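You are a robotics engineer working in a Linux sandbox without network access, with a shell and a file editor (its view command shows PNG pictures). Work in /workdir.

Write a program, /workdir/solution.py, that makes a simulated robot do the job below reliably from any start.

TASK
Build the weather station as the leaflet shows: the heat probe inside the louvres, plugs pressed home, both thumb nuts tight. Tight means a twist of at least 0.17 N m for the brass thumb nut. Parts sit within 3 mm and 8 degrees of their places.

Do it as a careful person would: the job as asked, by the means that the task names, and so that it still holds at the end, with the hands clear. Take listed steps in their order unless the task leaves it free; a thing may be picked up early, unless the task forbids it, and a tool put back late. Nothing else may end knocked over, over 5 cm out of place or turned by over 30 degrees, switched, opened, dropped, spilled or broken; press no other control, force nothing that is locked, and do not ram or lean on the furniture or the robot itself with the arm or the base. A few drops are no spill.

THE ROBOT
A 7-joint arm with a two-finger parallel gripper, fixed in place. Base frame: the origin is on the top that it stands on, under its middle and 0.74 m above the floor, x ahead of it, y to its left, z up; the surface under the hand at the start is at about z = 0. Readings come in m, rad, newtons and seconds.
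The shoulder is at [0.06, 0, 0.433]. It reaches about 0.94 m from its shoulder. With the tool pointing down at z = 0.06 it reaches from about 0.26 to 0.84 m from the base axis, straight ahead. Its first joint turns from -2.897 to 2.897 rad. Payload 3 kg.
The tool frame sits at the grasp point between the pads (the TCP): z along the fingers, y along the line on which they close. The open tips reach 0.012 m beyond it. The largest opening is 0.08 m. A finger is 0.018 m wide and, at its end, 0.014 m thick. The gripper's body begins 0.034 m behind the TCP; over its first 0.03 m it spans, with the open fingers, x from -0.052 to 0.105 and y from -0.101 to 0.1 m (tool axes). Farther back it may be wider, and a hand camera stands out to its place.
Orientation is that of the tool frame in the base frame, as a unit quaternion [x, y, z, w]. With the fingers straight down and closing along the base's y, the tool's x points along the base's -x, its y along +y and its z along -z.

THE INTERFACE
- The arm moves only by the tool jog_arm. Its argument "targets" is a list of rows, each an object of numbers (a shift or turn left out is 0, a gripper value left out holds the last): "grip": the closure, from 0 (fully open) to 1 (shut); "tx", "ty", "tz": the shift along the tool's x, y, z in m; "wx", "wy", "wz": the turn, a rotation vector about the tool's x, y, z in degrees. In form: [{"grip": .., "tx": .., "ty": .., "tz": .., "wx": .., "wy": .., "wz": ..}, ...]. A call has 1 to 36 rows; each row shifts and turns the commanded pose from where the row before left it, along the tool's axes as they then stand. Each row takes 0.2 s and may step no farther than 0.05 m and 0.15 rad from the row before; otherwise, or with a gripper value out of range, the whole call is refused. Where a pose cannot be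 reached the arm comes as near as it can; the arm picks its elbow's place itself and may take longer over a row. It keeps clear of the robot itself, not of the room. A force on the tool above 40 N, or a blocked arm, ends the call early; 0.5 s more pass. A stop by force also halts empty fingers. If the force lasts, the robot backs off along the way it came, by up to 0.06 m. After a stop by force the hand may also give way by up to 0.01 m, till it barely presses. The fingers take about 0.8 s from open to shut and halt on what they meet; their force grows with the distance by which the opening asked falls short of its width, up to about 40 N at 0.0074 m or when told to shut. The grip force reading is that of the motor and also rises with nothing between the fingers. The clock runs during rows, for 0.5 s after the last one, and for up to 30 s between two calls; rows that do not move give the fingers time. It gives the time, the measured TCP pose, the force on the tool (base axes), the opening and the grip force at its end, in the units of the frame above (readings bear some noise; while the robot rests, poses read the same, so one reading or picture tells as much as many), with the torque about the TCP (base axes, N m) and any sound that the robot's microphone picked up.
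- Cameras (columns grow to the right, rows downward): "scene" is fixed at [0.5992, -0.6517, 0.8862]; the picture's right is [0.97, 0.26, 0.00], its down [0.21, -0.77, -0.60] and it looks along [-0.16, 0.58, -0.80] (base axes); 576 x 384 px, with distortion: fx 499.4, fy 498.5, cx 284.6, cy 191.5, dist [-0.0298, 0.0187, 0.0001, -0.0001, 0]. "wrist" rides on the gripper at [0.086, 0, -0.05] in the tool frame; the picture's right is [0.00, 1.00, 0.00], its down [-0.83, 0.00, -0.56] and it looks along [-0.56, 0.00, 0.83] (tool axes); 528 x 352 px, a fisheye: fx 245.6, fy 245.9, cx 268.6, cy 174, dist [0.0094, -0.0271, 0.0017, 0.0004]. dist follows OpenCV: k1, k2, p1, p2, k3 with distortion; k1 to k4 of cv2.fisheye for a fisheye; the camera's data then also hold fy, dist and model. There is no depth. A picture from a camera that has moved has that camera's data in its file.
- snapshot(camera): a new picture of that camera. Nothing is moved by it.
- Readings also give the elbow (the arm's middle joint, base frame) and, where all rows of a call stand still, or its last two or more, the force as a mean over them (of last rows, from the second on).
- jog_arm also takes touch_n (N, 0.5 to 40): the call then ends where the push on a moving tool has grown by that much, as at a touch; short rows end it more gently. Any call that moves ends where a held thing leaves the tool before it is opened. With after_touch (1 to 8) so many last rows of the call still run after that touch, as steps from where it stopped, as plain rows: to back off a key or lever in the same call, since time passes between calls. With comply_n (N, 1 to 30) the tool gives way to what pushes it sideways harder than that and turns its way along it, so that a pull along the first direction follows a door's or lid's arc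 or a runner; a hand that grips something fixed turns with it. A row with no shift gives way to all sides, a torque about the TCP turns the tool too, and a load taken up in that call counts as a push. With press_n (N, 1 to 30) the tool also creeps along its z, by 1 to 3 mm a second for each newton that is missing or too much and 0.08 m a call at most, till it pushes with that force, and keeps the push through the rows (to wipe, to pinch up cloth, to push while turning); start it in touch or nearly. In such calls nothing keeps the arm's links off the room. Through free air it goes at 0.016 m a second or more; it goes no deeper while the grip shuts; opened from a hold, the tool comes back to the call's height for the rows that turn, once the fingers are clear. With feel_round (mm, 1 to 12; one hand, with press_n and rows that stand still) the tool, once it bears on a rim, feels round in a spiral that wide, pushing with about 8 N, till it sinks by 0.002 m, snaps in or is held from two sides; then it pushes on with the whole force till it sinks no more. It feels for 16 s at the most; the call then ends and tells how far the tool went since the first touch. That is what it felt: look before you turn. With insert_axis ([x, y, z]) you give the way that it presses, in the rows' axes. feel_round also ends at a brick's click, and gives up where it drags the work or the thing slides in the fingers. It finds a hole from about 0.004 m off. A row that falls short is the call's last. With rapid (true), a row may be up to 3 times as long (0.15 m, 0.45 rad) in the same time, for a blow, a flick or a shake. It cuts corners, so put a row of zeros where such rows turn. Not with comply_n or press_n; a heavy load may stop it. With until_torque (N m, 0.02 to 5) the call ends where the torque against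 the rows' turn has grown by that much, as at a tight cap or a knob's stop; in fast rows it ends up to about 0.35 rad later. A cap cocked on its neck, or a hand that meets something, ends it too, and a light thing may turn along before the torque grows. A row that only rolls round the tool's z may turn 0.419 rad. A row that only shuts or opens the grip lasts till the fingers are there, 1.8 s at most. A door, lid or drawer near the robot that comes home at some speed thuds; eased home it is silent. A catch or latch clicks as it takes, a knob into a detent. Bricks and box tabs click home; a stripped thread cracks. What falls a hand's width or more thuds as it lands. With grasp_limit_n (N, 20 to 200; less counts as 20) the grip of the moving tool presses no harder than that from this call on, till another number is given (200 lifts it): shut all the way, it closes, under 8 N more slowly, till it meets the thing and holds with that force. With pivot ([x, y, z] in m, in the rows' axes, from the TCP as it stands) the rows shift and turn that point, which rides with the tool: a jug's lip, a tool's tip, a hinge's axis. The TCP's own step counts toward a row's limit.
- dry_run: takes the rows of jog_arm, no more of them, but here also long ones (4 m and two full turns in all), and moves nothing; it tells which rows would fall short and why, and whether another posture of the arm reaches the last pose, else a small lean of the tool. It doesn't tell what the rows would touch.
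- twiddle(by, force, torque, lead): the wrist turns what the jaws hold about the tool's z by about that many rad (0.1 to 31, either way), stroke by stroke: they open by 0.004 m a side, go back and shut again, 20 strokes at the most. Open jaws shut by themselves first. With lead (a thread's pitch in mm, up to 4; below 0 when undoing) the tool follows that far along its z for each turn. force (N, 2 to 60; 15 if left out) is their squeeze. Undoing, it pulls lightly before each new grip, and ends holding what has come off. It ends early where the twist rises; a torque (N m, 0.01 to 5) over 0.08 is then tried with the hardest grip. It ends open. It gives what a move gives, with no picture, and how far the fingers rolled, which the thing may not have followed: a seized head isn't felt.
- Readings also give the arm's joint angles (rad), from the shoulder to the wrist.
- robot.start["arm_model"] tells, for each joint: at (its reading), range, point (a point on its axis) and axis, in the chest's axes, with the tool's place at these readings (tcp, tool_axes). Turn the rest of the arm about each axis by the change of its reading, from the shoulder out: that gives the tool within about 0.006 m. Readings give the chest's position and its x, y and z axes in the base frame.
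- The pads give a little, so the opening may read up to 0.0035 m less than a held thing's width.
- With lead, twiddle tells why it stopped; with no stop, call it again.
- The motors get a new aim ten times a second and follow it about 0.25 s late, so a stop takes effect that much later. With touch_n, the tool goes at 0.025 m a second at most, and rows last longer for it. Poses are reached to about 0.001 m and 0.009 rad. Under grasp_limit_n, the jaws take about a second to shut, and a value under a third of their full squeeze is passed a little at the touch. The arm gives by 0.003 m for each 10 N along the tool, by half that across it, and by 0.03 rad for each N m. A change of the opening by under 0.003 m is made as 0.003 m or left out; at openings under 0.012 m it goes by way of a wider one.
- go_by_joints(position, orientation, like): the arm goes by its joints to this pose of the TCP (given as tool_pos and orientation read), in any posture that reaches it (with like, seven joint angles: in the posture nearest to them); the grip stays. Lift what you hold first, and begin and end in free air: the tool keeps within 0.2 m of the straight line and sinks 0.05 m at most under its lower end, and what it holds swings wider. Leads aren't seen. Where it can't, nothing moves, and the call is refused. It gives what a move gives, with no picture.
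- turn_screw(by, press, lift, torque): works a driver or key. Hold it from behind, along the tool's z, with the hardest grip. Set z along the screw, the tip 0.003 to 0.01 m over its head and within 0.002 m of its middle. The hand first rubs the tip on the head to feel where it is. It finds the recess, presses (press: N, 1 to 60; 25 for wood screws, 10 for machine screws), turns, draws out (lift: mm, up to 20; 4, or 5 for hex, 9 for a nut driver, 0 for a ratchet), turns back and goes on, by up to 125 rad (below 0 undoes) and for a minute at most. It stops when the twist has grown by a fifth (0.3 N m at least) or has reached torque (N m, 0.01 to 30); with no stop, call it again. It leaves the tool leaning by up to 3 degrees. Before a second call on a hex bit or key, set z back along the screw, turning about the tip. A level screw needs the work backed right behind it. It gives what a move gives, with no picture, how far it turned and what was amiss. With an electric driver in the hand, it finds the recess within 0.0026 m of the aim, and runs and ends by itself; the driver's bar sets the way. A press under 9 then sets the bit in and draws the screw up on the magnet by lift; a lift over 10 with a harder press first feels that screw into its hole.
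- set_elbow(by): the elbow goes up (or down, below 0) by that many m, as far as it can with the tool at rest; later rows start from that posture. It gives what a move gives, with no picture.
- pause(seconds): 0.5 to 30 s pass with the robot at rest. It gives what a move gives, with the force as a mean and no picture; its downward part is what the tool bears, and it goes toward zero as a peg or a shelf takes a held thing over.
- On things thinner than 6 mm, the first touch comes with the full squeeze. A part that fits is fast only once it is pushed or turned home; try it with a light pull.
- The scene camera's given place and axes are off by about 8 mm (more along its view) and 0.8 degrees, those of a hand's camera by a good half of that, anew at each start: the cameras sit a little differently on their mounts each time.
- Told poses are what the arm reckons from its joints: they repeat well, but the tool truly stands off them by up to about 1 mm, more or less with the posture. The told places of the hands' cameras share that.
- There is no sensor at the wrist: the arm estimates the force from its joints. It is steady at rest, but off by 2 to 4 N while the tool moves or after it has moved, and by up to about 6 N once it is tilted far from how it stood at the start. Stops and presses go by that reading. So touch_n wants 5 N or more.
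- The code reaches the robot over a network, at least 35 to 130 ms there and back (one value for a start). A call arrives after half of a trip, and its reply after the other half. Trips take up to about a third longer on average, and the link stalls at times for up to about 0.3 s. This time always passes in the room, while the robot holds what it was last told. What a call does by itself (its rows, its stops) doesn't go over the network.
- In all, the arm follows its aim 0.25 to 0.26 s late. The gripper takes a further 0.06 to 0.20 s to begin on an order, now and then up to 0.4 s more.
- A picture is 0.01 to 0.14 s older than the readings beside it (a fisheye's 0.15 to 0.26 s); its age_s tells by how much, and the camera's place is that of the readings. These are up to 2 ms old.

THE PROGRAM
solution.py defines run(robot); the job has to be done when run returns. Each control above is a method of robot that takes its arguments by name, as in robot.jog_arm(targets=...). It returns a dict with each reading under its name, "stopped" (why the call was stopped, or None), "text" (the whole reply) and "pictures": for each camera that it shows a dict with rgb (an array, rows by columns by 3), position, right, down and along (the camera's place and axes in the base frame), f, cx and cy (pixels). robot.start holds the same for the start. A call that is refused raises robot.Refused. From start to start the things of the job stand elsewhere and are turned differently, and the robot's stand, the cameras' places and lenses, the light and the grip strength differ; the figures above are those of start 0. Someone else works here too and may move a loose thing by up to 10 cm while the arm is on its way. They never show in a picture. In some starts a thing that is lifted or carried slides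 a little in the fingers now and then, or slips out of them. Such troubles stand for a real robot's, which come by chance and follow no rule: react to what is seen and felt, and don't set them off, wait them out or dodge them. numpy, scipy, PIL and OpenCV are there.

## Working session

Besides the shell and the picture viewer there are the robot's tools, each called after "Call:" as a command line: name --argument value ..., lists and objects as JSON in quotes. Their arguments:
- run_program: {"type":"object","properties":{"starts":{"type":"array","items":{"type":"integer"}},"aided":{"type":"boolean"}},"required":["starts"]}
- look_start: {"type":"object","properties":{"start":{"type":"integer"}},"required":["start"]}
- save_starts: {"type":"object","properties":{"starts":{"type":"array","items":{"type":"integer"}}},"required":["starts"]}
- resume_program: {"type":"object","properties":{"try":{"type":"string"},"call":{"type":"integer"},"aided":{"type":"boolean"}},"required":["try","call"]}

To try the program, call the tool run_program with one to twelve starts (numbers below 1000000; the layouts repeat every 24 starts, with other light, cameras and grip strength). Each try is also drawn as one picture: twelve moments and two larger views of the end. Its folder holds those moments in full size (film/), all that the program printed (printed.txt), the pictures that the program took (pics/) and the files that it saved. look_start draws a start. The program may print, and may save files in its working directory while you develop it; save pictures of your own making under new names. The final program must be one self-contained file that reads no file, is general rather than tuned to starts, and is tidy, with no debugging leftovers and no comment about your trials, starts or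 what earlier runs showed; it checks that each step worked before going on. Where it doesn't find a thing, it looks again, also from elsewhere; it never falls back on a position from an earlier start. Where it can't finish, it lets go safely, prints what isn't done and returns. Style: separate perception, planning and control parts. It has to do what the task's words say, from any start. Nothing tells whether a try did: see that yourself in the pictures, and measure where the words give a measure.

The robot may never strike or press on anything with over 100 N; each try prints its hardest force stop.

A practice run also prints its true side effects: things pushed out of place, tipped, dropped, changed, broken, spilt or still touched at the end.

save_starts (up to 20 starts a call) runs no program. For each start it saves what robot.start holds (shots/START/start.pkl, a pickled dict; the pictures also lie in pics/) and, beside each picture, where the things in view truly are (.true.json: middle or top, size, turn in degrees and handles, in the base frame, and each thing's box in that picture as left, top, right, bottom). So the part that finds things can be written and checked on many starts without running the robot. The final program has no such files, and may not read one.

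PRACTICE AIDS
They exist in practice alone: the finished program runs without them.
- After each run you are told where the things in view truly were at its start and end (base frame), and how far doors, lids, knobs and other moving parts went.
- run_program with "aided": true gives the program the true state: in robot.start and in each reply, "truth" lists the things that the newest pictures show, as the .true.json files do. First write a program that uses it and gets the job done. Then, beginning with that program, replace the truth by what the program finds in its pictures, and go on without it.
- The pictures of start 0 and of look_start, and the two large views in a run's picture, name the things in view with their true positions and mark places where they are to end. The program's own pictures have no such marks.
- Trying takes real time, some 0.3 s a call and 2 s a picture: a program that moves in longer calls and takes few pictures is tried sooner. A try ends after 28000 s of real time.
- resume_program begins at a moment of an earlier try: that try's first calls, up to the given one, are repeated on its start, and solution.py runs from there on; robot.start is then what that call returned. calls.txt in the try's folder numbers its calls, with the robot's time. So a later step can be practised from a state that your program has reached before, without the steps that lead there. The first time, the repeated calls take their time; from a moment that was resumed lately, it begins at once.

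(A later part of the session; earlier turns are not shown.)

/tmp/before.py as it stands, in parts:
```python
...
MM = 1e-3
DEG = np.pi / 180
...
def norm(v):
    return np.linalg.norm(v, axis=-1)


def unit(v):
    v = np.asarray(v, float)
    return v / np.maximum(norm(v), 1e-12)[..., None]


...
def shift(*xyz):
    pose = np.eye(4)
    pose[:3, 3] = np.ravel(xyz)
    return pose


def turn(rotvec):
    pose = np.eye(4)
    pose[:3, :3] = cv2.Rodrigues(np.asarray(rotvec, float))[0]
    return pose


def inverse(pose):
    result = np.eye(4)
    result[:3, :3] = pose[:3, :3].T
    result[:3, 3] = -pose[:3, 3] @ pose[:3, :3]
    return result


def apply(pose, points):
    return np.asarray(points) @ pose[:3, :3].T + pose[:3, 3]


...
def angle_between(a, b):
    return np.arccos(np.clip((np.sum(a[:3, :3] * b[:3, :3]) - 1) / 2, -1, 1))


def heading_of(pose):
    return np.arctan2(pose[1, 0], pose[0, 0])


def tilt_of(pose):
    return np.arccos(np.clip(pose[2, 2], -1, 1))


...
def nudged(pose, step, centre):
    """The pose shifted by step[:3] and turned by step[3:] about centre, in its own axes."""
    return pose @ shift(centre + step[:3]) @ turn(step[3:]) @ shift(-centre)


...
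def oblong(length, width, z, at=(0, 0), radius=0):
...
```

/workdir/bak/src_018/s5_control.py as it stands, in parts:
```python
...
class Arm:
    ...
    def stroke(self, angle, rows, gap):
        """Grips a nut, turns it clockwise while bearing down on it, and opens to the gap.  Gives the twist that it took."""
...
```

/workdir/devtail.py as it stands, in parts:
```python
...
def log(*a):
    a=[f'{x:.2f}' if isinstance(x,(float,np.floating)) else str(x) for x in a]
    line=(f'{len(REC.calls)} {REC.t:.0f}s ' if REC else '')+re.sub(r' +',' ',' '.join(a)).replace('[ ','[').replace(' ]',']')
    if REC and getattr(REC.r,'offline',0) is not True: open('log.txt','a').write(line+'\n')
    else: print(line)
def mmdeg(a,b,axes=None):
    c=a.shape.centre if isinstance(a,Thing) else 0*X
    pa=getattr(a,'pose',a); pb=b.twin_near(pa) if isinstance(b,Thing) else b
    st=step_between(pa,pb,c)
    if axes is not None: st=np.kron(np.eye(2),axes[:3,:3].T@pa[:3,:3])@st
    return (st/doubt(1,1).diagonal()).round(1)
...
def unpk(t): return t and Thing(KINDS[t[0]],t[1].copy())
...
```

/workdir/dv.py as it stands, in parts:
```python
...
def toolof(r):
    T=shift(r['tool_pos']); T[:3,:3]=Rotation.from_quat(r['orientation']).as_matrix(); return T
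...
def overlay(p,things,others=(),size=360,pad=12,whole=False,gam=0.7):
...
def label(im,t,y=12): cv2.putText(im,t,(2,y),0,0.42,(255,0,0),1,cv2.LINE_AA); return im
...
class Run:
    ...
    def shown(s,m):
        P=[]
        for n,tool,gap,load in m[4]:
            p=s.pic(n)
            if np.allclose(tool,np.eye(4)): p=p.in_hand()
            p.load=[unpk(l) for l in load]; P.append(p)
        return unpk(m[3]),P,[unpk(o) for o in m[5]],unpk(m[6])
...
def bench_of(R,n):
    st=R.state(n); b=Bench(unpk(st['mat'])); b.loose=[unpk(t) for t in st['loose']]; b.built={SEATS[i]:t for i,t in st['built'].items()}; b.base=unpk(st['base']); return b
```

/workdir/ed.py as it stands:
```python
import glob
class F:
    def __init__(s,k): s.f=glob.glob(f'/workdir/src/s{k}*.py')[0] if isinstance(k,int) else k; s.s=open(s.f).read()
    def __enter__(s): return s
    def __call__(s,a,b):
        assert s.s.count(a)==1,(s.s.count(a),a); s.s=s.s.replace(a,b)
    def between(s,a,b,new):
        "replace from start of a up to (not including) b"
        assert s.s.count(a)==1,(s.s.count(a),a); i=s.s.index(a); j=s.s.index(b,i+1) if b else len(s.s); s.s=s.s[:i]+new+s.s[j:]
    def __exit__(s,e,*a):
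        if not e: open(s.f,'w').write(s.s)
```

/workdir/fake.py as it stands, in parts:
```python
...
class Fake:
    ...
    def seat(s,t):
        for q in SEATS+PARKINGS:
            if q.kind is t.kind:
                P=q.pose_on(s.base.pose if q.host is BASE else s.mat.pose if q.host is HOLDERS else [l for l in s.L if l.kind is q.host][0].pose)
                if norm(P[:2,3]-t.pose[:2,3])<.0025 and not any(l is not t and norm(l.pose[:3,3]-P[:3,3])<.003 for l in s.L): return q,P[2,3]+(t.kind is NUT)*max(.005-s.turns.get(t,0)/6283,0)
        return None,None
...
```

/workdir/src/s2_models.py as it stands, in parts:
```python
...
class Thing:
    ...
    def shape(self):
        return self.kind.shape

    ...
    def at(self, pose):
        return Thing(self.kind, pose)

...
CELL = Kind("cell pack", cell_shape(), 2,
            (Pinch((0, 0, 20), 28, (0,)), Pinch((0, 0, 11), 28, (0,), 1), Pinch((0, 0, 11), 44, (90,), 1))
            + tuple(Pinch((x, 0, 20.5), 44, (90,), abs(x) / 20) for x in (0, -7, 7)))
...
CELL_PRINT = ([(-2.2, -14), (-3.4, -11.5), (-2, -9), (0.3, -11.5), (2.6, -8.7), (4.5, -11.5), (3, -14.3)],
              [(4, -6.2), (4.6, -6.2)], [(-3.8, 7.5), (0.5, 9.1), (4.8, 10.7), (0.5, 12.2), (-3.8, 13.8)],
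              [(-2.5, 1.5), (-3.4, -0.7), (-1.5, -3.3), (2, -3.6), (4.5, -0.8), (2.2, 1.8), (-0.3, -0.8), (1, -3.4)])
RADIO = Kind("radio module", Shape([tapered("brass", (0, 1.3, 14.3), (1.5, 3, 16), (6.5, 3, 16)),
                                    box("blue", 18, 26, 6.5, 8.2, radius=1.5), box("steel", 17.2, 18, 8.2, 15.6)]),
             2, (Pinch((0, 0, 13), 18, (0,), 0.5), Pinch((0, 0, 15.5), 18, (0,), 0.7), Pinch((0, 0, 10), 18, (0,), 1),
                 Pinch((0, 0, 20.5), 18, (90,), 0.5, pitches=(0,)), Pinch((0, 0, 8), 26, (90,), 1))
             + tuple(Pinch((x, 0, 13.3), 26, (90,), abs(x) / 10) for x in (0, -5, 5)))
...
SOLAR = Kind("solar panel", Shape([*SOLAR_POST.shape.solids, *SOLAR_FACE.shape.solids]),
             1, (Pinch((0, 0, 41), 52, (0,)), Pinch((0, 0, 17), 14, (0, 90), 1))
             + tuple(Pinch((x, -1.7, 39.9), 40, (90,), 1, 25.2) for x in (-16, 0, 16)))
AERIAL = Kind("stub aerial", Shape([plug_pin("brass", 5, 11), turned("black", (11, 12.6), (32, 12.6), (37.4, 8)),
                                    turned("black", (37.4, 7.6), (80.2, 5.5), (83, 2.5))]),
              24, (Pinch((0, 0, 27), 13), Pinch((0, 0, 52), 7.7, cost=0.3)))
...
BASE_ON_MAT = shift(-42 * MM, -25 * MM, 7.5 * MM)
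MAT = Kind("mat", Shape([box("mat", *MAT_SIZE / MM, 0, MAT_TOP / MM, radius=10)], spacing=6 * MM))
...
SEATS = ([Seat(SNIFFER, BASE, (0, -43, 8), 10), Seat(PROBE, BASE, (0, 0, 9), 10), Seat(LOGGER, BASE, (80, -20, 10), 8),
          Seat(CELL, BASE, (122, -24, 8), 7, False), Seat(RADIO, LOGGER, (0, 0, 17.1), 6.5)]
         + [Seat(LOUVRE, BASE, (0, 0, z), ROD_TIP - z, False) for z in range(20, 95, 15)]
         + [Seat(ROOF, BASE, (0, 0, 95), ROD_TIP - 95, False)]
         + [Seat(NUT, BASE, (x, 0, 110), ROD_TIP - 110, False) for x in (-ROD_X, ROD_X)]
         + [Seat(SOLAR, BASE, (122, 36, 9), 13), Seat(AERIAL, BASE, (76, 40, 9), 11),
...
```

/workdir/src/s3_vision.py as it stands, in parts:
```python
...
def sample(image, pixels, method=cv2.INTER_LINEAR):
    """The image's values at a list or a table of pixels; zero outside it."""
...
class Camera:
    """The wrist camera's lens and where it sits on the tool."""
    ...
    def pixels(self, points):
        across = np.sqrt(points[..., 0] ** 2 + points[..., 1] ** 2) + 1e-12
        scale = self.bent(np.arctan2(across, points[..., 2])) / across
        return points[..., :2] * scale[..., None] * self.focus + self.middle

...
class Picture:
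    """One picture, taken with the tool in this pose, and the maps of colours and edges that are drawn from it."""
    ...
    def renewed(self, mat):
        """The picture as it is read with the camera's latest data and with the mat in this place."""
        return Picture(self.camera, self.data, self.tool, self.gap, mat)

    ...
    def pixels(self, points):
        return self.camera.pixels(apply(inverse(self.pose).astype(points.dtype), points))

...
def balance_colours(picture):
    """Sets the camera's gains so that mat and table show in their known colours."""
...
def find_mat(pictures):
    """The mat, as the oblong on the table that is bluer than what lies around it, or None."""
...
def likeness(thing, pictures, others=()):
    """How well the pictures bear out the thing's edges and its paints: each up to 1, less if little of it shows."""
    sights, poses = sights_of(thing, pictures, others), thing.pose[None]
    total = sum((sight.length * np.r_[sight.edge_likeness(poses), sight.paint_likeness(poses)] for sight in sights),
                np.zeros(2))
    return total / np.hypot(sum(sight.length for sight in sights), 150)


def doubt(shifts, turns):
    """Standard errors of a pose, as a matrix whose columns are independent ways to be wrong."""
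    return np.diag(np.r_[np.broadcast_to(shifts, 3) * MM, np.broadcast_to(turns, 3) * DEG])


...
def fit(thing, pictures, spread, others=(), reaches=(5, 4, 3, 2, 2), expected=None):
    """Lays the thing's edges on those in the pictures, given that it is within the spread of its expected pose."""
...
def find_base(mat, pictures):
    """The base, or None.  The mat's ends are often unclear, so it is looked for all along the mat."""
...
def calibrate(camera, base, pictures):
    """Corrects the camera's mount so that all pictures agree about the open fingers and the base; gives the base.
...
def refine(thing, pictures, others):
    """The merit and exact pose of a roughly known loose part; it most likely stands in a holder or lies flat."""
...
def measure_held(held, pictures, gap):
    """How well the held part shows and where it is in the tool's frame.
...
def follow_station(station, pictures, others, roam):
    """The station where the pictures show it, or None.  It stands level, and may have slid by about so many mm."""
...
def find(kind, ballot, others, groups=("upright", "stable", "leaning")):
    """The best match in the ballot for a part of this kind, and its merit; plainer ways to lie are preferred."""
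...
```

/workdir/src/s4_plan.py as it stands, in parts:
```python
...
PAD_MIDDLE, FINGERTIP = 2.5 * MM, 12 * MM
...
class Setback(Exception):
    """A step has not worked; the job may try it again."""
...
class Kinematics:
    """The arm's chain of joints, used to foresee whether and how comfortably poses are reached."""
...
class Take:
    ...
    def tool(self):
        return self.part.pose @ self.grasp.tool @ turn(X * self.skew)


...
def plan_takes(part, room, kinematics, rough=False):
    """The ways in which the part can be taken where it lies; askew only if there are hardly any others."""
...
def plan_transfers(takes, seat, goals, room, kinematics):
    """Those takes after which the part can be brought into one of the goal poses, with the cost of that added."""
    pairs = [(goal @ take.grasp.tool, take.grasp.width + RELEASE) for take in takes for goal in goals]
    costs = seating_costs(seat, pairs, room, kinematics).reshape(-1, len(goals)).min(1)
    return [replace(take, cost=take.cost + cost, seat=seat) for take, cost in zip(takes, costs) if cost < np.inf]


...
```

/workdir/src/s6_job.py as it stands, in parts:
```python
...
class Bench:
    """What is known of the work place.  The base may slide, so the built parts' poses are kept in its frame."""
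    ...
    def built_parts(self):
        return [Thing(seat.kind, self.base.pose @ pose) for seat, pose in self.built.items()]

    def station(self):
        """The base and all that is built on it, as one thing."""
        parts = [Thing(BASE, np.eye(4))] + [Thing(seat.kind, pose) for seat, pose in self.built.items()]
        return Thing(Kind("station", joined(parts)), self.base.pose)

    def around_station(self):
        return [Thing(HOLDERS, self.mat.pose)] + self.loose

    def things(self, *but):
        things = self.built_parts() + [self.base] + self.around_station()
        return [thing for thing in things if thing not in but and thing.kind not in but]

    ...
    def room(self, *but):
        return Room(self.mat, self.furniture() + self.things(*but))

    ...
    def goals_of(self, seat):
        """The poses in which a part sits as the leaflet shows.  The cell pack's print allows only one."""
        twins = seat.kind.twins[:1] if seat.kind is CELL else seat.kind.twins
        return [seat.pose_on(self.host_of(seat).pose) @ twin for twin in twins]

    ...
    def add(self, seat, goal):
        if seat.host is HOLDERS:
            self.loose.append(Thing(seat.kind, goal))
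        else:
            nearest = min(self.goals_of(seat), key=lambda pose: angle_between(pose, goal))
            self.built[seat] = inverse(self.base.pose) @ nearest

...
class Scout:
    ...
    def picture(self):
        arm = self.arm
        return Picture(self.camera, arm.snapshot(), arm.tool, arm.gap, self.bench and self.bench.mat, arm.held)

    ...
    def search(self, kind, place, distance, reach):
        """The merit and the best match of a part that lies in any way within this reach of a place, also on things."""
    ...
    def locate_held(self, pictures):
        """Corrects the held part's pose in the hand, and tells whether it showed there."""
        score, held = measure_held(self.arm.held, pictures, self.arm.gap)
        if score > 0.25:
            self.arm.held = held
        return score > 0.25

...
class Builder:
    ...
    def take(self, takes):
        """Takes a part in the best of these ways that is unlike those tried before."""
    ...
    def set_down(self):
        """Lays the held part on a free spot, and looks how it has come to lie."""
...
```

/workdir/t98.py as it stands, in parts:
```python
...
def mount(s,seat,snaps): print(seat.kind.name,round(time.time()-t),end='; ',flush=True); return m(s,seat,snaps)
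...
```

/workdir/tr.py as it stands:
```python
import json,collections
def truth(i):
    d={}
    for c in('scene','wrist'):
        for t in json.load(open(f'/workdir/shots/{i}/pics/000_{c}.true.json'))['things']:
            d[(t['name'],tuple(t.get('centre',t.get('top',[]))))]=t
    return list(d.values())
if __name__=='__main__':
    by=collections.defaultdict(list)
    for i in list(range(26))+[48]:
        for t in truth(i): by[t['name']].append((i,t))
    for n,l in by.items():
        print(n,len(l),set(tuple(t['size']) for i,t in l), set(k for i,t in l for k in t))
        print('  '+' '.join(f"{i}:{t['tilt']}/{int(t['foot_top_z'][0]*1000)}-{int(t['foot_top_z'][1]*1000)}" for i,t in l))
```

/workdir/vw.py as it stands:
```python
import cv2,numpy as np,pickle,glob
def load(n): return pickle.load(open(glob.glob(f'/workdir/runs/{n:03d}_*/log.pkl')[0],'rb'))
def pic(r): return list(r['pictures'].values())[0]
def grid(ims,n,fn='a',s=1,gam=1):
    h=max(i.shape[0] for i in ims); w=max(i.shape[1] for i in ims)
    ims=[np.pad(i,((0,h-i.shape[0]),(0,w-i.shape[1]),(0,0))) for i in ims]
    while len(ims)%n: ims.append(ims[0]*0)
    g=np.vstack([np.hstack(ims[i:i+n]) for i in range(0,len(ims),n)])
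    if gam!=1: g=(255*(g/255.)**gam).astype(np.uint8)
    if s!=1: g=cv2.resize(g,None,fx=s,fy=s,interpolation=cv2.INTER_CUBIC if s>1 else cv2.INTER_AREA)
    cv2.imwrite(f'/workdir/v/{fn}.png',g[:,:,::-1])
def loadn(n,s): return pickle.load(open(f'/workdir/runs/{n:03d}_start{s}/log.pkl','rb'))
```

Call:
save_starts --starts '[192,211]'

```text
shots/192: start.pkl, pics/000_scene.true.json, pics/000_wrist.true.json
shots/211: start.pkl, pics/000_scene.true.json, pics/000_wrist.true.json
```

```bash
cd /workdir; grep -n "^class Camera" -A22 src/s3_vision.py; grep -n "^def refine" -A22 src/s3_vision.py; grep -n "^def centred" -A14 src/s*.py;  grep -n "^def layings" -A22 src/s4*.py; grep -n "def levelled" -A10 src/s2*.py; sed -n 255,258p src/s2_models.py; ls runs/025_start192/pics | grep wrist.png | sort -n | head -16 | tr '\n' ' ';ls runs/025_start211/pics | grep wrist.png | sort -n | head -16 | tr '\n' ' '; python - <<'E'
import glob,re
for f in sorted(glob.glob('runs/02[3-4]_start*/log.txt')):
    L=open(f).read().splitlines(); out=[]; res=None
    for l in L:
        if ' take ' in l: out=[l.split()[0]+' '+l.split(' take ')[1][10:14]]
        m=re.search(r' held \[([^\]]*)\] \[([^\]]*)\]',l)
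        if m:
            s=list(map(float,m.group(1).split())); v=list(map(float,m.group(2).split())); out.append(f'{s[0]:.2f},{max(s):.2f}/{s.index(max(s))}({v[0]:.1f},{v[2]:.1f},r{v[4]:.1f})')
        if ' poke ' in l: poke=l.split(' poke ')[1]
        if ' after ' in l and int(l.split()[0])>100 and ('w 44' in out[0] or 'w 28' in out[0]): print(f[5:8],f[14:17],' '.join(out),'|',poke); break
E
```

```text
59:class Camera:
60-    """The wrist camera's lens and where it sits on the tool."""
61-
62-    def __init__(self, data, tool):
63-        self.size = np.array(data["rgb"].shape[1::-1])
64-        self.focus, self.middle = np.float32([data["f"], data["fy"]]), np.float32([data["cx"], data["cy"]])
65-        self.fisheye = data["model"] == "fisheye"
66-        self.bends = np.float32(data["dist"])[[3, 2, 1, 0] if self.fisheye else [4, 1, 0]]
67-        pose = shift(data["position"])
68-        pose[:3, :3] = Rotation.from_matrix(np.transpose([data["right"], data["down"], data["along"]])).as_matrix()
69-        self.told_mount = self.mount = inverse(tool) @ pose
70-        self.gains = np.ones(3, np.float32)
71-
72-    def bent(self, angles):
73-        slopes = angles if self.fisheye else np.tan(np.minimum(angles, 1.2))
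74-        return slopes * (1 + slopes ** 2 * np.polyval(self.bends, np.minimum(slopes ** 2, 2)))
75-
76-    def pixels(self, points):
77-        across = np.sqrt(points[..., 0] ** 2 + points[..., 1] ** 2) + 1e-12
78-        scale = self.bent(np.arctan2(across, points[..., 2])) / across
79-        return points[..., :2] * scale[..., None] * self.focus + self.middle
80-
81-    @cached_property
595:def refine(thing, pictures, others):
596-    """The merit and exact pose of a roughly known loose part; it most likely stands in a holder or lies flat."""
597-    for holder in HOLDERS_FOR.get(thing.kind, ()):
598-        if thing.off(pictures[0].mat.pose @ holder) < 5 * MM:
599-            finds = [(0, fit(thing, pictures, doubt((1.5, 1.5, 0.4), (0.3, 0.3, 1)), others))]
600-            break
601-    else:
602-        finds = [(0, sharpen(thing.at_rest(), pictures, others, settled=True))]
603-    finds.append((0.07, sharpen(thing, pictures, others)))
604-    return max(((merit(seen, pictures, others) - oddness, seen) for oddness, seen in finds), key=lambda entry: entry[0])
605-
606-
607-def read_post(panel, pictures, others):
608-    """The solar panel turned so that its post shows and bears on something; its face looks the same two ways round."""
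609-    def evidence(thing):
610-        sights = sights_of(Thing(SOLAR_POST, thing.pose), pictures, [Thing(SOLAR_FACE, thing.pose), *others])
611-        post = sum(sight.length * (sight.edge_likeness(thing.pose[None])[0] - 0.15) for sight in sights)
612-        gap = min([height_over_ground(thing, pictures[0].mat)]
613-                  + [other.shape.distance(apply(inverse(other.pose) @ thing.pose, thing.shape.cloud)).min()
614-                     for other in others])
615-        if OPT.get("post"): print(f"({post:.0f} h{gap / MM:.0f})", end="")  #DEV
616-        return post + 150 * min(merit(thing, pictures, others), 0.8) - 3 * max(abs(gap) / MM - 2, 0)
617-
src/s4_plan.py:248:def centred(held, grasp):
src/s4_plan.py-249-    """Where a part comes to lie between the pads when they shut."""
src/s4_plan.py-250-    axis, pinch = held.pose[:3, :3] @ grasp.tool[:3, 1], apply(held.pose @ grasp.tool, Z * PAD_MIDDLE)
src/s4_plan.py-251-    return held.at(shift(pinch * [1, 0, 1]) @ turn_onto(axis, Y) @ shift(-pinch) @ held.pose)
src/s4_plan.py-252-
src/s4_plan.py-253-
src/s4_plan.py-254-def lean_cost(tool):
src/s4_plan.py-255-    """A leaning tool is worse than an upright one, above all with the camera on its low side."""
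src/s4_plan.py-256-    return 0.3 * (lean_of(tool) / (30 * DEG)) ** 2 + 2.5 * min(tool[2, 0], 0) ** 2
src/s4_plan.py-257-
src/s4_plan.py-258-
src/s4_plan.py-259-def pose_costs(pairs, rate, room, kinematics):
src/s4_plan.py-260-    """For pairs of a tool pose and a gap: their rating plus the arm's effort.  Equal pairs are worked out once."""
src/s4_plan.py-261-    keys = [np.int32(np.round(np.r_[tool.ravel(), gap] * 2000 + 0.123)).tobytes() for tool, gap in pairs]
src/s4_plan.py-262-    unique = {key: pair for key, pair in zip(keys, pairs) if lean_of(pair[0]) < 92 * DEG}
308:def layings(held, gap):
309-    """Costs and tool poses for letting a held part go over the origin: low, and so that it ends up upright."""
310-    options, (starts, finals) = [], held.kind.topples
311-    for pitch in range(-40, 91, 10):
312-        tool = turn(Y * pitch * DEG) @ DOWN
313-        part = held.at(tool @ held.pose)
314-        foot = apply(part.pose, part.shape.corners)[:, 2].min()
315-        fall = max(foot + 4 * MM - apply(tool, hand_shape(round(gap / MM)).corners)[:, 2].min(), 1.5 * MM)
316-        ends = finals[starts @ part.pose[2, :3] > np.cos(12 * DEG)]
317-        tilt, swing = np.arccos(ends[:, 2]).mean(), np.arccos(0.999 * ends @ part.pose[2, :3]).mean()
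318-        cost = (4 * tilt + swing) / (30 * DEG) + fall / (5 * MM) + lean_cost(tool)
319-        options.append((cost, shift(*-part.centre[:2], fall - foot) @ tool))
320-    return options
321-
322-
323-def plan_tumbles(takes):
324-    """The takes, with the cost of laying the part down well added."""
325-    def least_cost(take):
326-        return min(cost for cost, _ in layings(take.part.at(inverse(take.grasp.tool)), take.grasp.width + RELEASE))
327-
328-    return [replace(take, cost=take.cost + least_cost(take)) for take in takes]
329-
330-
102:    def levelled(self):
103-        """The thing, spun so that its y axis is level if it is round and does not stand upright."""
104-        if not self.kind.is_round or np.sin(tilt_of(self.pose)) < 0.2:
105-            return self
106-        return self.at(self.twin_near(turn(Z * np.arctan2(self.pose[1, 2], self.pose[0, 2]))
107-                                      @ turn(Y * tilt_of(self.pose))))
108-
109-    def at_rest(self):
110-        """The thing turned about its middle into the nearest way to lie on level ground."""
111-        up = max(self.kind.ups @ self.pose[:3, :3].T, key=lambda up: up[2])
112-        return self.at(shift(self.centre) @ turn_onto(up, Z) @ shift(-self.centre) @ self.pose)
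AERIAL = Kind("stub aerial", Shape([plug_pin("brass", 5, 11), turned("black", (11, 12.6), (32, 12.6), (37.4, 8)),
                                    turned("black", (37.4, 7.6), (80.2, 5.5), (83, 2.5))]),
              24, (Pinch((0, 0, 27), 13), Pinch((0, 0, 52), 7.7, cost=0.3)))
CROSS_ARM = Kind("cross arm", Shape([square_peg(), box("black", 14, 14, 13, 37.5),
000_wrist.png 001_wrist.png 003_wrist.png 006_wrist.png 008_wrist.png 011_wrist.png 013_wrist.png 016_wrist.png 018_wrist.png 021_wrist.png 023_wrist.png 026_wrist.png 028_wrist.png 031_wrist.png 035_wrist.png 037_wrist.png 000_wrist.png 001_wrist.png 003_wrist.png 006_wrist.png 008_wrist.png 011_wrist.png 013_wrist.png 017_wrist.png 019_wrist.png 022_wrist.png 024_wrist.png 027_wrist.png 029_wrist.png 032_wrist.png 035_wrist.png 037_wrist.png 023 152 147 w 44 0.82,0.82/0(0.4,0.4,r-0.3) 0.74,0.74/0(-0.1,0.1,r-0.1) 0.74,0.74/0(-0.1,0.0,r-0.0) | [0.51 -0.42 0.06] 0.40
023 155 135 w 44 0.56,0.61/1(-3.3,1.9,r-1.4) 0.71,0.71/0(0.3,0.1,r-0.5) 0.60,0.65/5(0.8,-0.0,r5.4) | [0.41 1.02 -0.94] 0.12
023 156 206 w 44 0.67,0.67/0(-0.3,-0.1,r0.6) 0.67,0.67/0(-0.3,0.1,r1.1) 0.70,0.70/0(-0.1,0.0,r0.3) | [-0.09 0.27 0.3] 0.38
023 157 136 w 44 0.58,0.58/0(0.0,0.2,r0.2) 0.53,0.53/0(-0.2,-0.0,r0.5) 0.54,0.54/0(-0.1,0.0,r0.1) | [-0.17 0.01 -0.55] 0.14
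023 158 161 w 44 0.71,0.71/0(0.2,0.3,r-0.2) 0.66,0.66/0(-0.0,0.2,r-0.0) 0.64,0.65/1(-4.1,3.2,r-0.1) | [0.22 0.45 -2.03] 0.19
023 159 202 w 44 0.60,0.69/5(-0.8,-0.6,r-4.2) 0.70,0.70/0(-0.0,0.1,r0.6) 0.67,0.67/0(0.3,0.5,r1.6) | [0.55 -0.15 -0.49] 0.42
023 160 160 w 44 0.74,0.74/0(0.4,0.4,r-0.2) 0.70,0.70/0(-0.1,0.3,r1.5) 0.71,0.71/0(0.0,0.2,r0.7) | [0.14 -0.22 0.09] 0.26
023 162 136 w 44 0.71,0.71/0(-0.9,-0.6,r0.1) 0.56,0.58/1(0.2,0.1,r-0.2) 0.52,0.53/1(0.3,-0.2,r0.6) | [-0.25 0.53 -0.57] 0.13
023 164 136 w 44 0.63,0.63/0(-0.2,-0.2,r0.3) 0.67,0.67/0(-0.0,0.2,r1.5) 0.67,0.67/0(-0.0,0.0,r0.4) | [-0.05 0.01 -0.47] 0.53
023 173 134 w 44 0.55,0.59/1(0.2,-0.8,r1.0) 0.55,0.55/0(0.0,-0.0,r0.5) 0.58,0.59/1(0.3,0.0,r0.6) | [-1.02 0.1 -0.4] 0.04
024 174 153 w 44 0.67,0.67/0(-0.8,-0.6,r0.8) 0.65,0.65/0(-0.4,-0.2,r1.3) 0.61,0.61/0(0.1,0.1,r0.3) | [0.3 0.05 0.41] 0.10
024 175 130 w 44 0.65,0.65/0(-0.3,-0.1,r0.3) 0.56,0.56/0(-0.2,-0.0,r0.5) 0.56,0.56/0(-0.1,0.0,r0.1) | [-0.37 -0.07 -0.92] 0.28
024 176 134 w 44 0.62,0.64/1(-1.1,0.7,r-1.0) 0.12,0.59/1(-0.6,2.9,r-0.1) 0.58,0.58/0(-0.3,0.0,r-0.1) | [0.37 0.28 -0.78] 0.28
024 177 166 w 44 0.58,0.60/1(-1.5,1.0,r0.5) 0.59,0.59/0(0.1,-0.0,r0.4) 0.62,0.62/0(0.1,0.1,r0.1) | [-0.61 -0.08 -1.8] 0.11
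024 185 159 w 44 0.61,0.63/1(-1.3,0.9,r-0.3) 0.55,0.57/1(0.2,0.1,r0.4) 0.53,0.55/1(0.2,-0.3,r0.4) | [-0.01 0.07 -0.45] 0.21
024 186 131 w 44 0.64,0.65/1(-1.2,0.6,r0.9) 0.56,0.59/1(0.5,-0.2,r0.0) 0.58,0.58/0(-0.3,-0.0,r0.1) | [-0.33 0.11 -0.52] 0.12
024 191 203 w 44 0.77,0.77/0(-0.3,-0.1,r0.4) 0.70,0.70/0(-0.1,0.2,r1.1) 0.69,0.69/0(-0.1,-0.0,r0.2) | [0.31 -0.36 0.53] 0.30
024 193 187 w 44 0.65,0.68/1(-1.5,1.3,r0.1) 0.70,0.70/0(-1.0,-0.7,r-0.4) 0.65,0.69/3(-1.3,-0.1,r-6.7) | [-0.03 0.34 1.36] 0.30
024 194 126 w 44 0.74,0.76/1(-2.1,2.1,r0.7) 0.75,0.75/0(0.1,-0.3,r-1.4) 0.76,0.76/0(0.2,0.3,r0.8) | [0.3 0.05 -0.37] 0.31
024 196 183 w 44 0.66,0.66/0(-1.2,0.6,r0.6) 0.51,0.51/0(-0.1,-0.1,r0.5) 0.53,0.56/1(0.6,0.1,r0.4) | [0.23 -0.27 -0.41] 0.15
```

```bash
cd /workdir; cat > fr.py <<'E'
from dv import *
import json
class Final:
    def __init__(s,run,st):
        s.dir=f'/workdir/runs/{run:03d}_start{st}/pics'; s.start=pickle.load(open(f'/workdir/shots/{st}/start.pkl','rb'))
        s.cam=Camera(s.start['pictures']['wrist'],toolof(s.start)); s.told=s.cam.told_mount.copy(); s.mat=None
        s.ids=sorted(int(f.split('/')[-1].split('_')[0]) for f in glob.glob(s.dir+'/*_wrist.png'))[1:]
        c=f'/workdir/fr_{run}_{st}.pkl'
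        if not os.path.exists(c):
            P=[s.pic(i) for i in s.ids[:2]]; mat=find_mat(P); base=find_base(mat,[P[-1].renewed(mat)])
            s.mat=mat.at(shift(apply(base.pose@inverse(BASE_ON_MAT),0*X)*[1,1,0])@turn(Z*heading_of(base.pose)))
            P=[s.pic(i) for i in s.ids[2:13]]; base=calibrate(s.cam,Bench(s.mat).base,P)
            base=base.at(shift(base.pose[:3,3])@turn(Z*heading_of(base.pose))); s.mat=s.mat.at(base.pose@inverse(BASE_ON_MAT)); balance_colours(P[0].renewed(s.mat))
            pickle.dump((s.cam.mount,s.cam.told_mount,s.cam.gains,s.mat.pose),open(c,'wb'))
        s.cam.mount,s.cam.told_mount,s.cam.gains,m=pickle.load(open(c,'rb')); s.mat=Thing(MAT,m)
    def pic(s,i,gap=0.08):
        d=json.load(open(f'{s.dir}/{i:03d}_wrist.json')); d['rgb']=cv2.imread(f'{s.dir}/{i:03d}_wrist.png')[:,:,::-1].copy(); d['n']=i
        pose=shift(d['position']); pose[:3,:3]=Rotation.from_matrix(np.transpose([d['right'],d['down'],d['along']])).as_matrix()
        return Picture(s.cam,d,pose@inverse(s.told),gap,s.mat)
E
cat > t100.py <<'E'
from fr import *
import dv
dv.log=lambda *a: print(*a) if a[0]=='held' else None; dv.show=lambda *a: None
R=Final(25,211); p=R.pic(774,0.007); t=p.tool
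held=Thing(AERIAL,inverse(t)@shift(apply(t,Z*PAD_MIDDLE)-Z*52*MM))
for ids in ([774],[778,781],[783]):
    sc,h=measure_held(held,[R.pic(i,0.006) for i in ids],0.006); print(ids,sc)
    if ids==[774]: held=h
E
cat > t101.py <<'E'
from fr import *
import dv
dv.log=lambda *a: print(*a) if a[0]=='held' else None; dv.show=lambda *a: None
def cands(b,P):
    part,others=b.built_parts()[3],b.built_parts()[:3]+[b.base]; out=[]
    for tilt in (0*X,12*Y,-12*Y,8*X,-8*X):
        g=part.at(nudged(part.pose,np.r_[0,0,3*MM*tilt.any(),tilt*DEG],part.shape.centre))
        s=fit(g,P,doubt(0.7,0.7),others,(3,2,2)); out.append(likeness(s,P,others)[0])
    return np.array(out).round(2)
def tracked(b,P):
    seen=follow_station(b.station(),P,b.around_station(),0)
    if seen: b.base=b.base.at(seen.pose)
    return b
R=Final(25,192); b=Bench(R.mat)
for s in SEATS[:4]: b.add(s,b.goals_of(s)[0])
for ids in ([247],[250],[265],[247,250],[247,250,265]):
    P=[R.pic(i,{247:0.058,250:0.042}.get(i,0.026)) for i in ids]; print(192,ids,cands(tracked(b,P),P),flush=True)
for run,st in [(23,152),(23,155),(23,157),(23,159),(23,162),(23,173),(24,175),(24,177),(24,185),(24,186),(24,193),(24,196),(21,154),(21,167)]:
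    R=Run(run,st); m=[m for m in R.shows if m[2]=='after' and unpk(m[3]).kind is CELL][0]; t,P,O,H=R.shown(m)
    b=Bench(R.mat); b.base=O[-1]
    for s in SEATS[:4]: b.add(s,b.goals_of(s)[0])
    print(st,cands(b,P),flush=True)
E
(timeout 100 python t100.py > o100.txt 2>&1 &) ; timeout 100 python t101.py; cat o100.txt
```

```text
192 [247] [0.5  0.55 0.45 0.47 0.5 ]
192 [250] [0.21 0.45 0.23 0.28 0.33]
192 [265] [0.44 0.51 0.39 0.38 0.43]
192 [247, 250] [0.37 0.46 0.29 0.36 0.35]
192 [247, 250, 265] [0.42 0.52 0.35 0.38 0.39]
152 [0.7  0.52 0.69 0.59 0.52]
155 [0.66 0.56 0.63 0.49 0.56]
157 [0.64 0.55 0.46 0.4  0.43]
159 [0.6  0.59 0.58 0.53 0.55]
162 [0.66 0.52 0.58 0.43 0.47]
173 [0.64 0.59 0.62 0.45 0.51]
175 [0.64 0.55 0.46 0.42 0.47]
177 [0.63 0.58 0.53 0.51 0.48]
185 [0.62 0.53 0.58 0.38 0.45]
186 [0.65 0.56 0.47 0.43 0.46]
193 [0.55 0.65 0.48 0.56 0.56]
196 [0.64 0.6  0.5  0.46 0.48]
154 [0.57 0.53 0.56 0.64 0.57]
167 [0.59 0.47 0.18 0.35 0.24]
held [0.56 0.54 0.49 0.45 0.45 0.18] [-0.3  0.  -0.4  0.   0.1  0. ]
[774] 0.5617198731082041
held [0.16 0.12 0.12 0.11 0.12 0.12 0.12 0.12 0.13 0.12 0.11 0.1  0.1 ] [-0.  -0.1 -0.   0.5  0.1  0.2]
[778, 781] 0.1645184277952076
held [0.28 0.14 0.14 0.16 0.14 0.17 0.17 0.15 0.16 0.13 0.12 0.13 0.13] [-0.3 -0.2 -0.3  0.2 -0.2  0.1]
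[783] 0.2843847229734742
```

```bash
cd /workdir; python - <<'E'
from ed import F
with F(3) as r:
    r('''    If it hardly shows in any of these places, it is looked for farther down.
''','''    If it hardly shows in any of these places, it is looked for farther down.
    The cell pack's rounded edges mislead, so it takes more evidence to believe that it has moved.
''')
    r('''        oddness += 0.004 * abs(moved @ up)''','''        oddness *= caution ** 2
        oddness += 0.004 * abs(moved @ up)''')
    r('''    up, ray = pictures[-1].tool[2, :3], unit(pictures[-1].camera.mount[:3, 3])
''','''    up, ray, caution = pictures[-1].tool[2, :3], unit(pictures[-1].camera.mount[:3, 3]), 2 if held.kind is CELL else 1
''')
    r('''doubt((0.25, 0.7, 0.2), (0.5, 0.5, 1.2))
''','''doubt((0.25, 0.7, 0.2), np.array([0.5, 0.5, 1.2]) / caution ** 2)
''')
    r('''def measure_nut(seated, pictures, others):''','''def measure_seated(part, pictures, spread, others):
    """How well a part shows in or near this pose, and where.  The cell pack may stand askew on its bay's rim."""
    finds = []
    for tilt in (0 * X, 12 * Y, -12 * Y, 8 * X, -8 * X) if part.kind is CELL else (0 * X,):
        guess = part.at(nudged(part.pose, np.r_[3 * MM * Z * tilt.any(), tilt * DEG], part.shape.centre))
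        seen = fit(guess, pictures, spread, others, (3, 2))
        finds.append((likeness(seen, pictures, others)[0] - 0.035 * tilt.any(), seen))
    log("seated", np.array([find[0] for find in finds]))  #DEV
    return max(finds, key=lambda entry: entry[0])


def measure_nut(seated, pictures, others):''')
with F(6) as r:
    r('''        """Whether a part that was let go shows in its seat; in doubt it is looked at from the sides."""
        bench = self.bench
        for views in ((), ((-45, 50, 0.19), (45, 50, 0.19))):''','''        """Whether a part that was let go shows in its seat.

        In doubt it is looked at from the sides.  The cell pack always is, since its tilt hardly shows from above.
        """
        bench, sides = self.bench, ((-45, 50, 0.19), (45, 50, 0.19))
        for views in (sides, ((0, 55, 0.17), (90, 60, 0.17))) if seat.kind is CELL else ((), sides):''')
    r('''            seen = fit(part, pictures, doubt(0.7, 0.7) if views else doubt(0.4, 0.4), others, (3, 2))
            score = likeness(seen, pictures, others)[0]
''','''            score, seen = measure_seated(part, pictures, doubt(0.7, 0.7) if views else doubt(0.4, 0.4), others)
''')
    r('''            if score > (0.33 if views else 0.45) and norm(seen.centre - part.centre) < 3 * MM:
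                return True
        return False
''','''            in_place = norm(seen.centre - part.centre) < 3 * MM and angle_between(seen.pose, part.pose) < 6 * DEG
            if in_place and score > (0.33 if views else 0.45):
                return True
        if score > 0.33:
            bench.built[seat] = inverse(bench.base.pose) @ seen.pose
        return False
''')
    r('''        if not (take.grasp.rough or scout.locate_held([scout.picture()])):
            self.set_down()
            raise Setback("it lay wrongly in the fingers")
        return take
''','''        if not take.grasp.rough:
            self.check_load([scout.picture()])
        return take

    def check_load(self, pictures):
        """Measures the held part.  If it has swung away in the fingers, it is laid down to be taken anew."""
        if not self.scout.locate_held(pictures):
            self.set_down()
            raise Setback("it lay wrongly in the fingers")
''')
    r('''        scout.locate_held(pictures)
''','''        self.check_load(pictures)
''')
    r('''            scout.locate_held(pictures[-1:])
''','''            self.check_load(pictures[-1:])
''')
E
cat > t102.py <<'E'
from fr import *
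import dv
dv.log=lambda *a: print(a[1].round(2),end=' ') if a[0]=='seated' else None; dv.show=lambda *a: None
def check(b,P):
    seen=follow_station(b.station(),P,b.around_station(),0)
    if seen: b.base=b.base.at(seen.pose)
    part,others=b.built_parts()[3],b.built_parts()[:3]+b.built_parts()[4:]+[b.base]
    sc,s=measure_seated(part,P,doubt(.7,.7),others); print(f'{norm(s.centre-part.centre)/MM:.1f}mm {angle_between(s.pose,part.pose)/DEG:.1f}deg',flush=True); return s
if sys.argv[1]=='0':
    R=Final(25,192); b=Bench(R.mat)
    for s in SEATS[:4]: b.add(s,b.goals_of(s)[0])
    s=check(b,[R.pic(i,{247:0.058,250:0.042}.get(i,0.026)) for i in (247,250,265)])
    b.built.pop(SEATS[3]); b.loose=[s]; k=Kinematics(R.start); tk=plan_takes(s,b.room(s),k); tf=plan_transfers(tk,SEATS[3],b.goals_of(SEATS[3]),b.room(s),k); print('takes',len(tk),len(tf),sorted(round(t.cost,1) for t in tf)[:4])
    P=[R.pic(i,{247:0.058,250:0.042}.get(i,0.026)) for i in (265,247)]; sc,s2=refine(s,P,b.things(s)); print('refine',sc,mmdeg(s,s2))
    p=R.pic(221,0.058); t=p.tool; c=apply(t,Z*PAD_MIDDLE); cell=Thing(CELL,shift(c[0],c[1],0)@turn(Z*(heading_of(t)+np.pi)))
    sc,cell=refine(cell,[R.pic(i,0.058) for i in (215,217,221)],[]); print('loose',sc,tilt_of(cell.pose)/DEG); held=cell.at(inverse(t)@cell.pose); held.pose[1,3]=0; h0=held
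    for ids in ([227],[229,231],[234]):
        sc,held=measure_held(held,[R.pic(i,0.042) for i in ids],0.042); print(ids,round(sc,2),mmdeg(h0,held,np.eye(4)))
    for run,st in [(23,155),(23,158),(23,159),(24,176),(24,193),(21,165),(21,168)]:
        R=Run(run,st); ms=[m for m in R.shows if m[2] in('held','AB') and unpk(m[3]).kind is CELL][-4:]; t,P,O,H=R.shown(ms[0]); held=t.at(inverse(P[-1].tool)@t.pose); held.pose[1,3]=0; h0=held; print(st,end=' ')
        for m in ms[1:]:
            p=R.pic(m[4][-1][0]); sc,held=measure_held(held,[p],p.gap); print(round(sc,2),mmdeg(h0,held,np.eye(4))[[0,2,4]].round(1),end=' ')
        print(flush=True)
else:
  for run,st in [(24,193),(21,154),(23,152),(23,155),(23,157),(23,159),(23,162),(23,173),(24,177),(24,196),(21,167),(24,185)]:
    R=Run(run,st); m=[m for m in R.shows if m[2]=='after' and unpk(m[3]).kind is CELL][0]; t,P,O,H=R.shown(m)
    m2=[x for x in R.shows if x[2]=='host' and unpk(x[3]).kind is RADIO][0]; P2=R.shown(m2)[1]
    m3=[x for x in R.shows if x[2]=='host' and unpk(x[3]).kind is SOLAR][0]; P3=R.shown(m3)[1]
    b=Bench(R.mat); b.base=O[-1]
    for s in SEATS[:4]: b.add(s,b.goals_of(s)[0])
    print(st,end=' '); check(b,P+P2[:2])
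E
(timeout 60 python t102.py 1 > o100.txt 2>&1 &) ; timeout 60 python t102.py 0; sleep 1; cat o100.txt; python - <<'E'
import glob,re,numpy as np
A=[];H=[]
for f in sorted(glob.glob('runs/02[1-4]_start*/log.txt')):
    for l in open(f):
        if ' take ' in l: cur=l.split(' take ')[1][10:14]
        m=re.search(r' after (\S+) \[([^\]]*)\]',l)
        if m: v=np.array(m.group(2).split(),float); A.append((round(np.linalg.norm(v[3:]),1),float(m.group(1))))
        m=re.search(r' held \[([^\]]*)\]',l)
        if m and not ('023' in f and cur=='w 8 '): H.append((max(map(float,m.group(1).split())),cur,f[14:17]))
print(len(A),sorted(A)[-5:]); print(len(H),sorted(H)[:14])
E
```

```text
[0.43 0.45 0.32 0.34 0.35] 3.4mm 12.4deg
takes 124 86 [np.float64(0.9), np.float64(0.9), np.float64(1.1), np.float64(1.2)]
refine 0.8341958902640694 [-0.1  0.  -0.5  0.2  6.2  0.3]
loose 1.0825454675007924 0.5025039369404695
[227] 0.58 [-0.3  0.  -0.3 -0.   0.   0.1]
[229, 231] 0.63 [-0.4 -0.1 -0.4 -0.1  0.   0.5]
[234] 0.52 [-0.5  0.  -0.5 -0.1  0.   0.5]
155 0.53 [-3.3  2.3 -0.1] 0.64 [-3.   2.5 -0.2] 0.65 [-2.7  2.8 -0.1] 
158 0.7 [ 0.   0.1 -0. ] 0.66 [ 0.1  0.2 -0. ] 0.67 [-0.3 -0.   0. ] 
159 0.6 [-0.3 -0.1  0. ] 0.6 [-0.6 -0.1  0.1] 0.65 [-0.6  0.1  0.1] 
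176 0.67 [-0.6 -0.3 -0. ] 0.51 [-1.2  2.7 -0.2] 0.61 [-1.5  2.7 -0.2] 
193 0.62 [-2.   0.8 -0.1] 0.64 [-2.2  0.6 -0. ] 0.71 [-2.2  0.6 -0. ] 
165 0.64 [-0.4 -0.4  0. ] 0.66 [-0.3 -0.3  0. ] 0.68 [-0.4 -0.3  0. ] 
168 0.65 [0.3 0.3 0. ] 0.41 [0.6 0.6 0. ] 0.46 [0.9 0.8 0.1] 
193 [0.6  0.66 0.47 0.55 0.56] 2.3mm 12.8deg
154 [0.63 0.52 0.49 0.52 0.54] 0.4mm 0.8deg
152 [0.7  0.56 0.53 0.5  0.51] 0.3mm 0.5deg
155 [0.7  0.56 0.58 0.49 0.54] 0.5mm 0.4deg
157 [0.67 0.51 0.48 0.45 0.42] 0.2mm 0.7deg
159 [0.61 0.54 0.48 0.54 0.51] 0.3mm 0.9deg
162 [0.69 0.47 0.54 0.46 0.45] 0.7mm 0.5deg
173 [0.73 0.59 0.63 0.49 0.57] 0.7mm 0.5deg
177 [0.63 0.57 0.55 0.53 0.48] 0.3mm 0.8deg
196 [0.68 0.59 0.47 0.47 0.51] 0.3mm 0.6deg
167 [0.62 0.47 0.35 0.43 0.32] 0.5mm 0.9deg
185 [0.7  0.51 0.57 0.47 0.47] 0.8mm 0.6deg
264 [(np.float64(0.7), 0.7), (np.float64(0.9), 0.65), (np.float64(1.1), 0.55), (np.float64(1.2), 0.58), (np.float64(1.8), 0.66)]
1647 [(0.26, 'w 16', '185'), (0.31, 'w 8 ', '177'), (0.33, 'w 8 ', '175'), (0.34, 'w 8 ', '154'), (0.35, 'w 8 ', '154'), (0.35, 'w 8 ', '185'), (0.37, 'w 19', '163'), (0.37, 'w 19', '164'), (0.37, 'w 8 ', '163'), (0.37, 'w 8 ', '165'), (0.37, 'w 8 ', '186'), (0.37, 'w 8 ', '194'), (0.38, 'w 8 ', '150'), (0.38, 'w 8 ', '166')]
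```

```bash
cd /workdir; cat > t103.py <<'E'
from fr import *
import dv
dv.log=lambda *a: None; dv.show=lambda *a: None
strokes = np.vstack([np.linspace(a, b, 4) for stroke in CELL_PRINT for a, b in zip(stroke, stroke[1:])])
ink, blank = np.c_[strokes, np.full(len(strokes), 22)] * MM, oblong(17, 36, 22, radius=2) * MM
def con(pose,p,sl,n=9):
    off=np.array(list(itertools.product(*[np.linspace(-sl, sl, n)] * 2, [0])))
    v=sample(p.tones, p.pixels(apply(pose, ink+off[:,None]*MM)))[..., 0].mean(1)-np.median(sample(p.tones, p.pixels(apply(pose, blank)))[:, 0])
    return v.max(),off[v.argmax()][:2]
ims=[]
def check(b,P,tag):
    seen=follow_station(b.station(),P,b.around_station(),0)
    if seen: b.base=b.base.at(seen.pose)
    part,others=b.built_parts()[3],b.built_parts()[:3]+b.built_parts()[4:]+[b.base]
    G=[part.at(nudged(part.pose,np.r_[0,0,3*MM*t.any(),t*DEG],part.shape.centre)) for t in (0*X,12*Y,-12*Y,8*X,-8*X)]
    for p in P:
        v=apply(inverse(part.pose),p.pose[:3,3]); c,o=con(part.pose,p,6,31)
        print(tag,'view',(v/MM).round(),'best %.2f'%c,o.round(1),np.array([con(g.pose,p,.8,5)[0] for g in G]).round(2))
        if tag in (192,193): ims.append(label(overlay(p,[part],others,300,pad=14),str(tag)))
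if sys.argv[1]=='0':
    R=Final(25,192); b=Bench(R.mat)
    for s in SEATS[:4]: b.add(s,b.goals_of(s)[0])
    check(b,[R.pic(i,{247:0.058,250:0.042}.get(i,0.026)) for i in (247,250,265)],192)
for run,st in ([(24,193),(21,154)],[(23,152),(23,159),(24,177),(23,155)])[int(sys.argv[1])]:
    R=Run(run,st); m=[m for m in R.shows if m[2]=='after' and unpk(m[3]).kind is CELL][0]; t,P,O,H=R.shown(m)
    b=Bench(R.mat); b.base=O[-1]
    for s in SEATS[:4]: b.add(s,b.goals_of(s)[0])
    m2=[x for x in R.shows if x[2]=='host' and unpk(x[3]).kind is RADIO][0]; P2=R.shown(m2)[1]
    check(b,P+P2[:1],st)
    m3=[x for x in R.shows if x[2]=='host' and unpk(x[3]).kind is SOLAR][0]; P3=R.shown(m3)[1]
    check(bench_of(R,m3[1]),P3[:2],st)
if ims: grid(ims,4,s=1,gam=1)
E
(timeout 60 python t103.py 1 > o100.txt 2>&1 &) ; timeout 60 python t103.py 0; sleep 2; cat o100.txt
```

```text
192 view [-12.  -8. 166.] best 0.56 [1.2 0. ] [0.56 0.56 0.35 0.55 0.53]
192 view [108.  20. 127.] best 0.50 [-1.6  2.8] [0.33 0.38 0.32 0.27 0.48]
192 view [-62.  31. 166.] best 0.50 [ 2.  -0.4] [0.43 0.52 0.34 0.49 0.46]
193 view [-12.  -1. 166.] best 0.51 [2.4 0. ] [0.42 0.53 0.28 0.42 0.44]
193 view [-66.  37. 173.] best 0.55 [ 3.2 -0.4] [0.34 0.6  0.32 0.39 0.49]
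193 view [  8.  64. 197.] best 0.54 [0. 0.] [0.54 0.46 0.36 0.41 0.52]
193 view [-49.  28. 170.] best 0.67 [0. 0.] [0.67 0.46 0.61 0.59 0.64]
154 view [-30.   5. 161.] best 0.49 [-0.8  0.8] [0.49 0.18 0.46 0.28 0.42]
154 view [-59.  40. 171.] best 0.64 [-1.2  0. ] [0.63 0.31 0.6  0.4  0.47]
154 view [-34.  65. 190.] best 0.52 [-1.2  0.4] [0.52 0.35 0.46 0.36 0.44]
154 view [ -4.  14. 191.] best 0.57 [-0.4  0.8] [0.57 0.46 0.51 0.45 0.57]
152 view [ -8.  -5. 158.] best 0.44 [-0.4 -0.4] [0.44 0.33 0.44 0.44 0.42]
152 view [-63.  32. 163.] best 0.65 [0. 0.] [0.65 0.35 0.6  0.45 0.55]
152 view [-28.  56. 179.] best 0.54 [ 0.  -0.4] [0.54 0.38 0.45 0.45 0.52]
152 view [  1.   0. 171.] best 0.51 [-0.4 -0.4] [0.51 0.39 0.43 0.51 0.49]
159 view [-19.   1. 162.] best 0.50 [-0.4  0.4] [0.5  0.27 0.44 0.46 0.49]
159 view [-68.  35. 177.] best 0.68 [0.  0.4] [0.68 0.44 0.65 0.5  0.61]
159 view [ 10.  60. 197.] best 0.59 [0. 0.] [0.59 0.44 0.43 0.47 0.56]
159 view [-45.  25. 173.] best 0.60 [0.  0.4] [0.6  0.42 0.57 0.49 0.57]
177 view [ 68.   1. 152.] best 0.40 [0. 0.] [0.4  0.36 0.27 0.35 0.36]
177 view [-75.  31. 182.] best 0.59 [-0.4  0.4] [0.59 0.38 0.57 0.45 0.52]
177 view [134.  50. 170.] best 0.00 [-6. -6.] [0. 0. 0. 0. 0.]
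177 view [ 77.  29. 109.] best 0.00 [-6. -6.] [0. 0. 0. 0. 0.]
155 view [-32.  -8. 153.] best 0.49 [-1.2  0.4] [0.49 0.23 0.48 0.36 0.36]
155 view [-64.  30. 169.] best 0.65 [-0.8  0.4] [0.65 0.33 0.62 0.43 0.52]
155 view [ 12.  58. 190.] best 0.49 [-0.8  0.4] [0.49 0.38 0.39 0.37 0.48]
155 view [-45.  22. 167.] best 0.62 [-0.8  0.4] [0.62 0.35 0.59 0.46 0.52]
```

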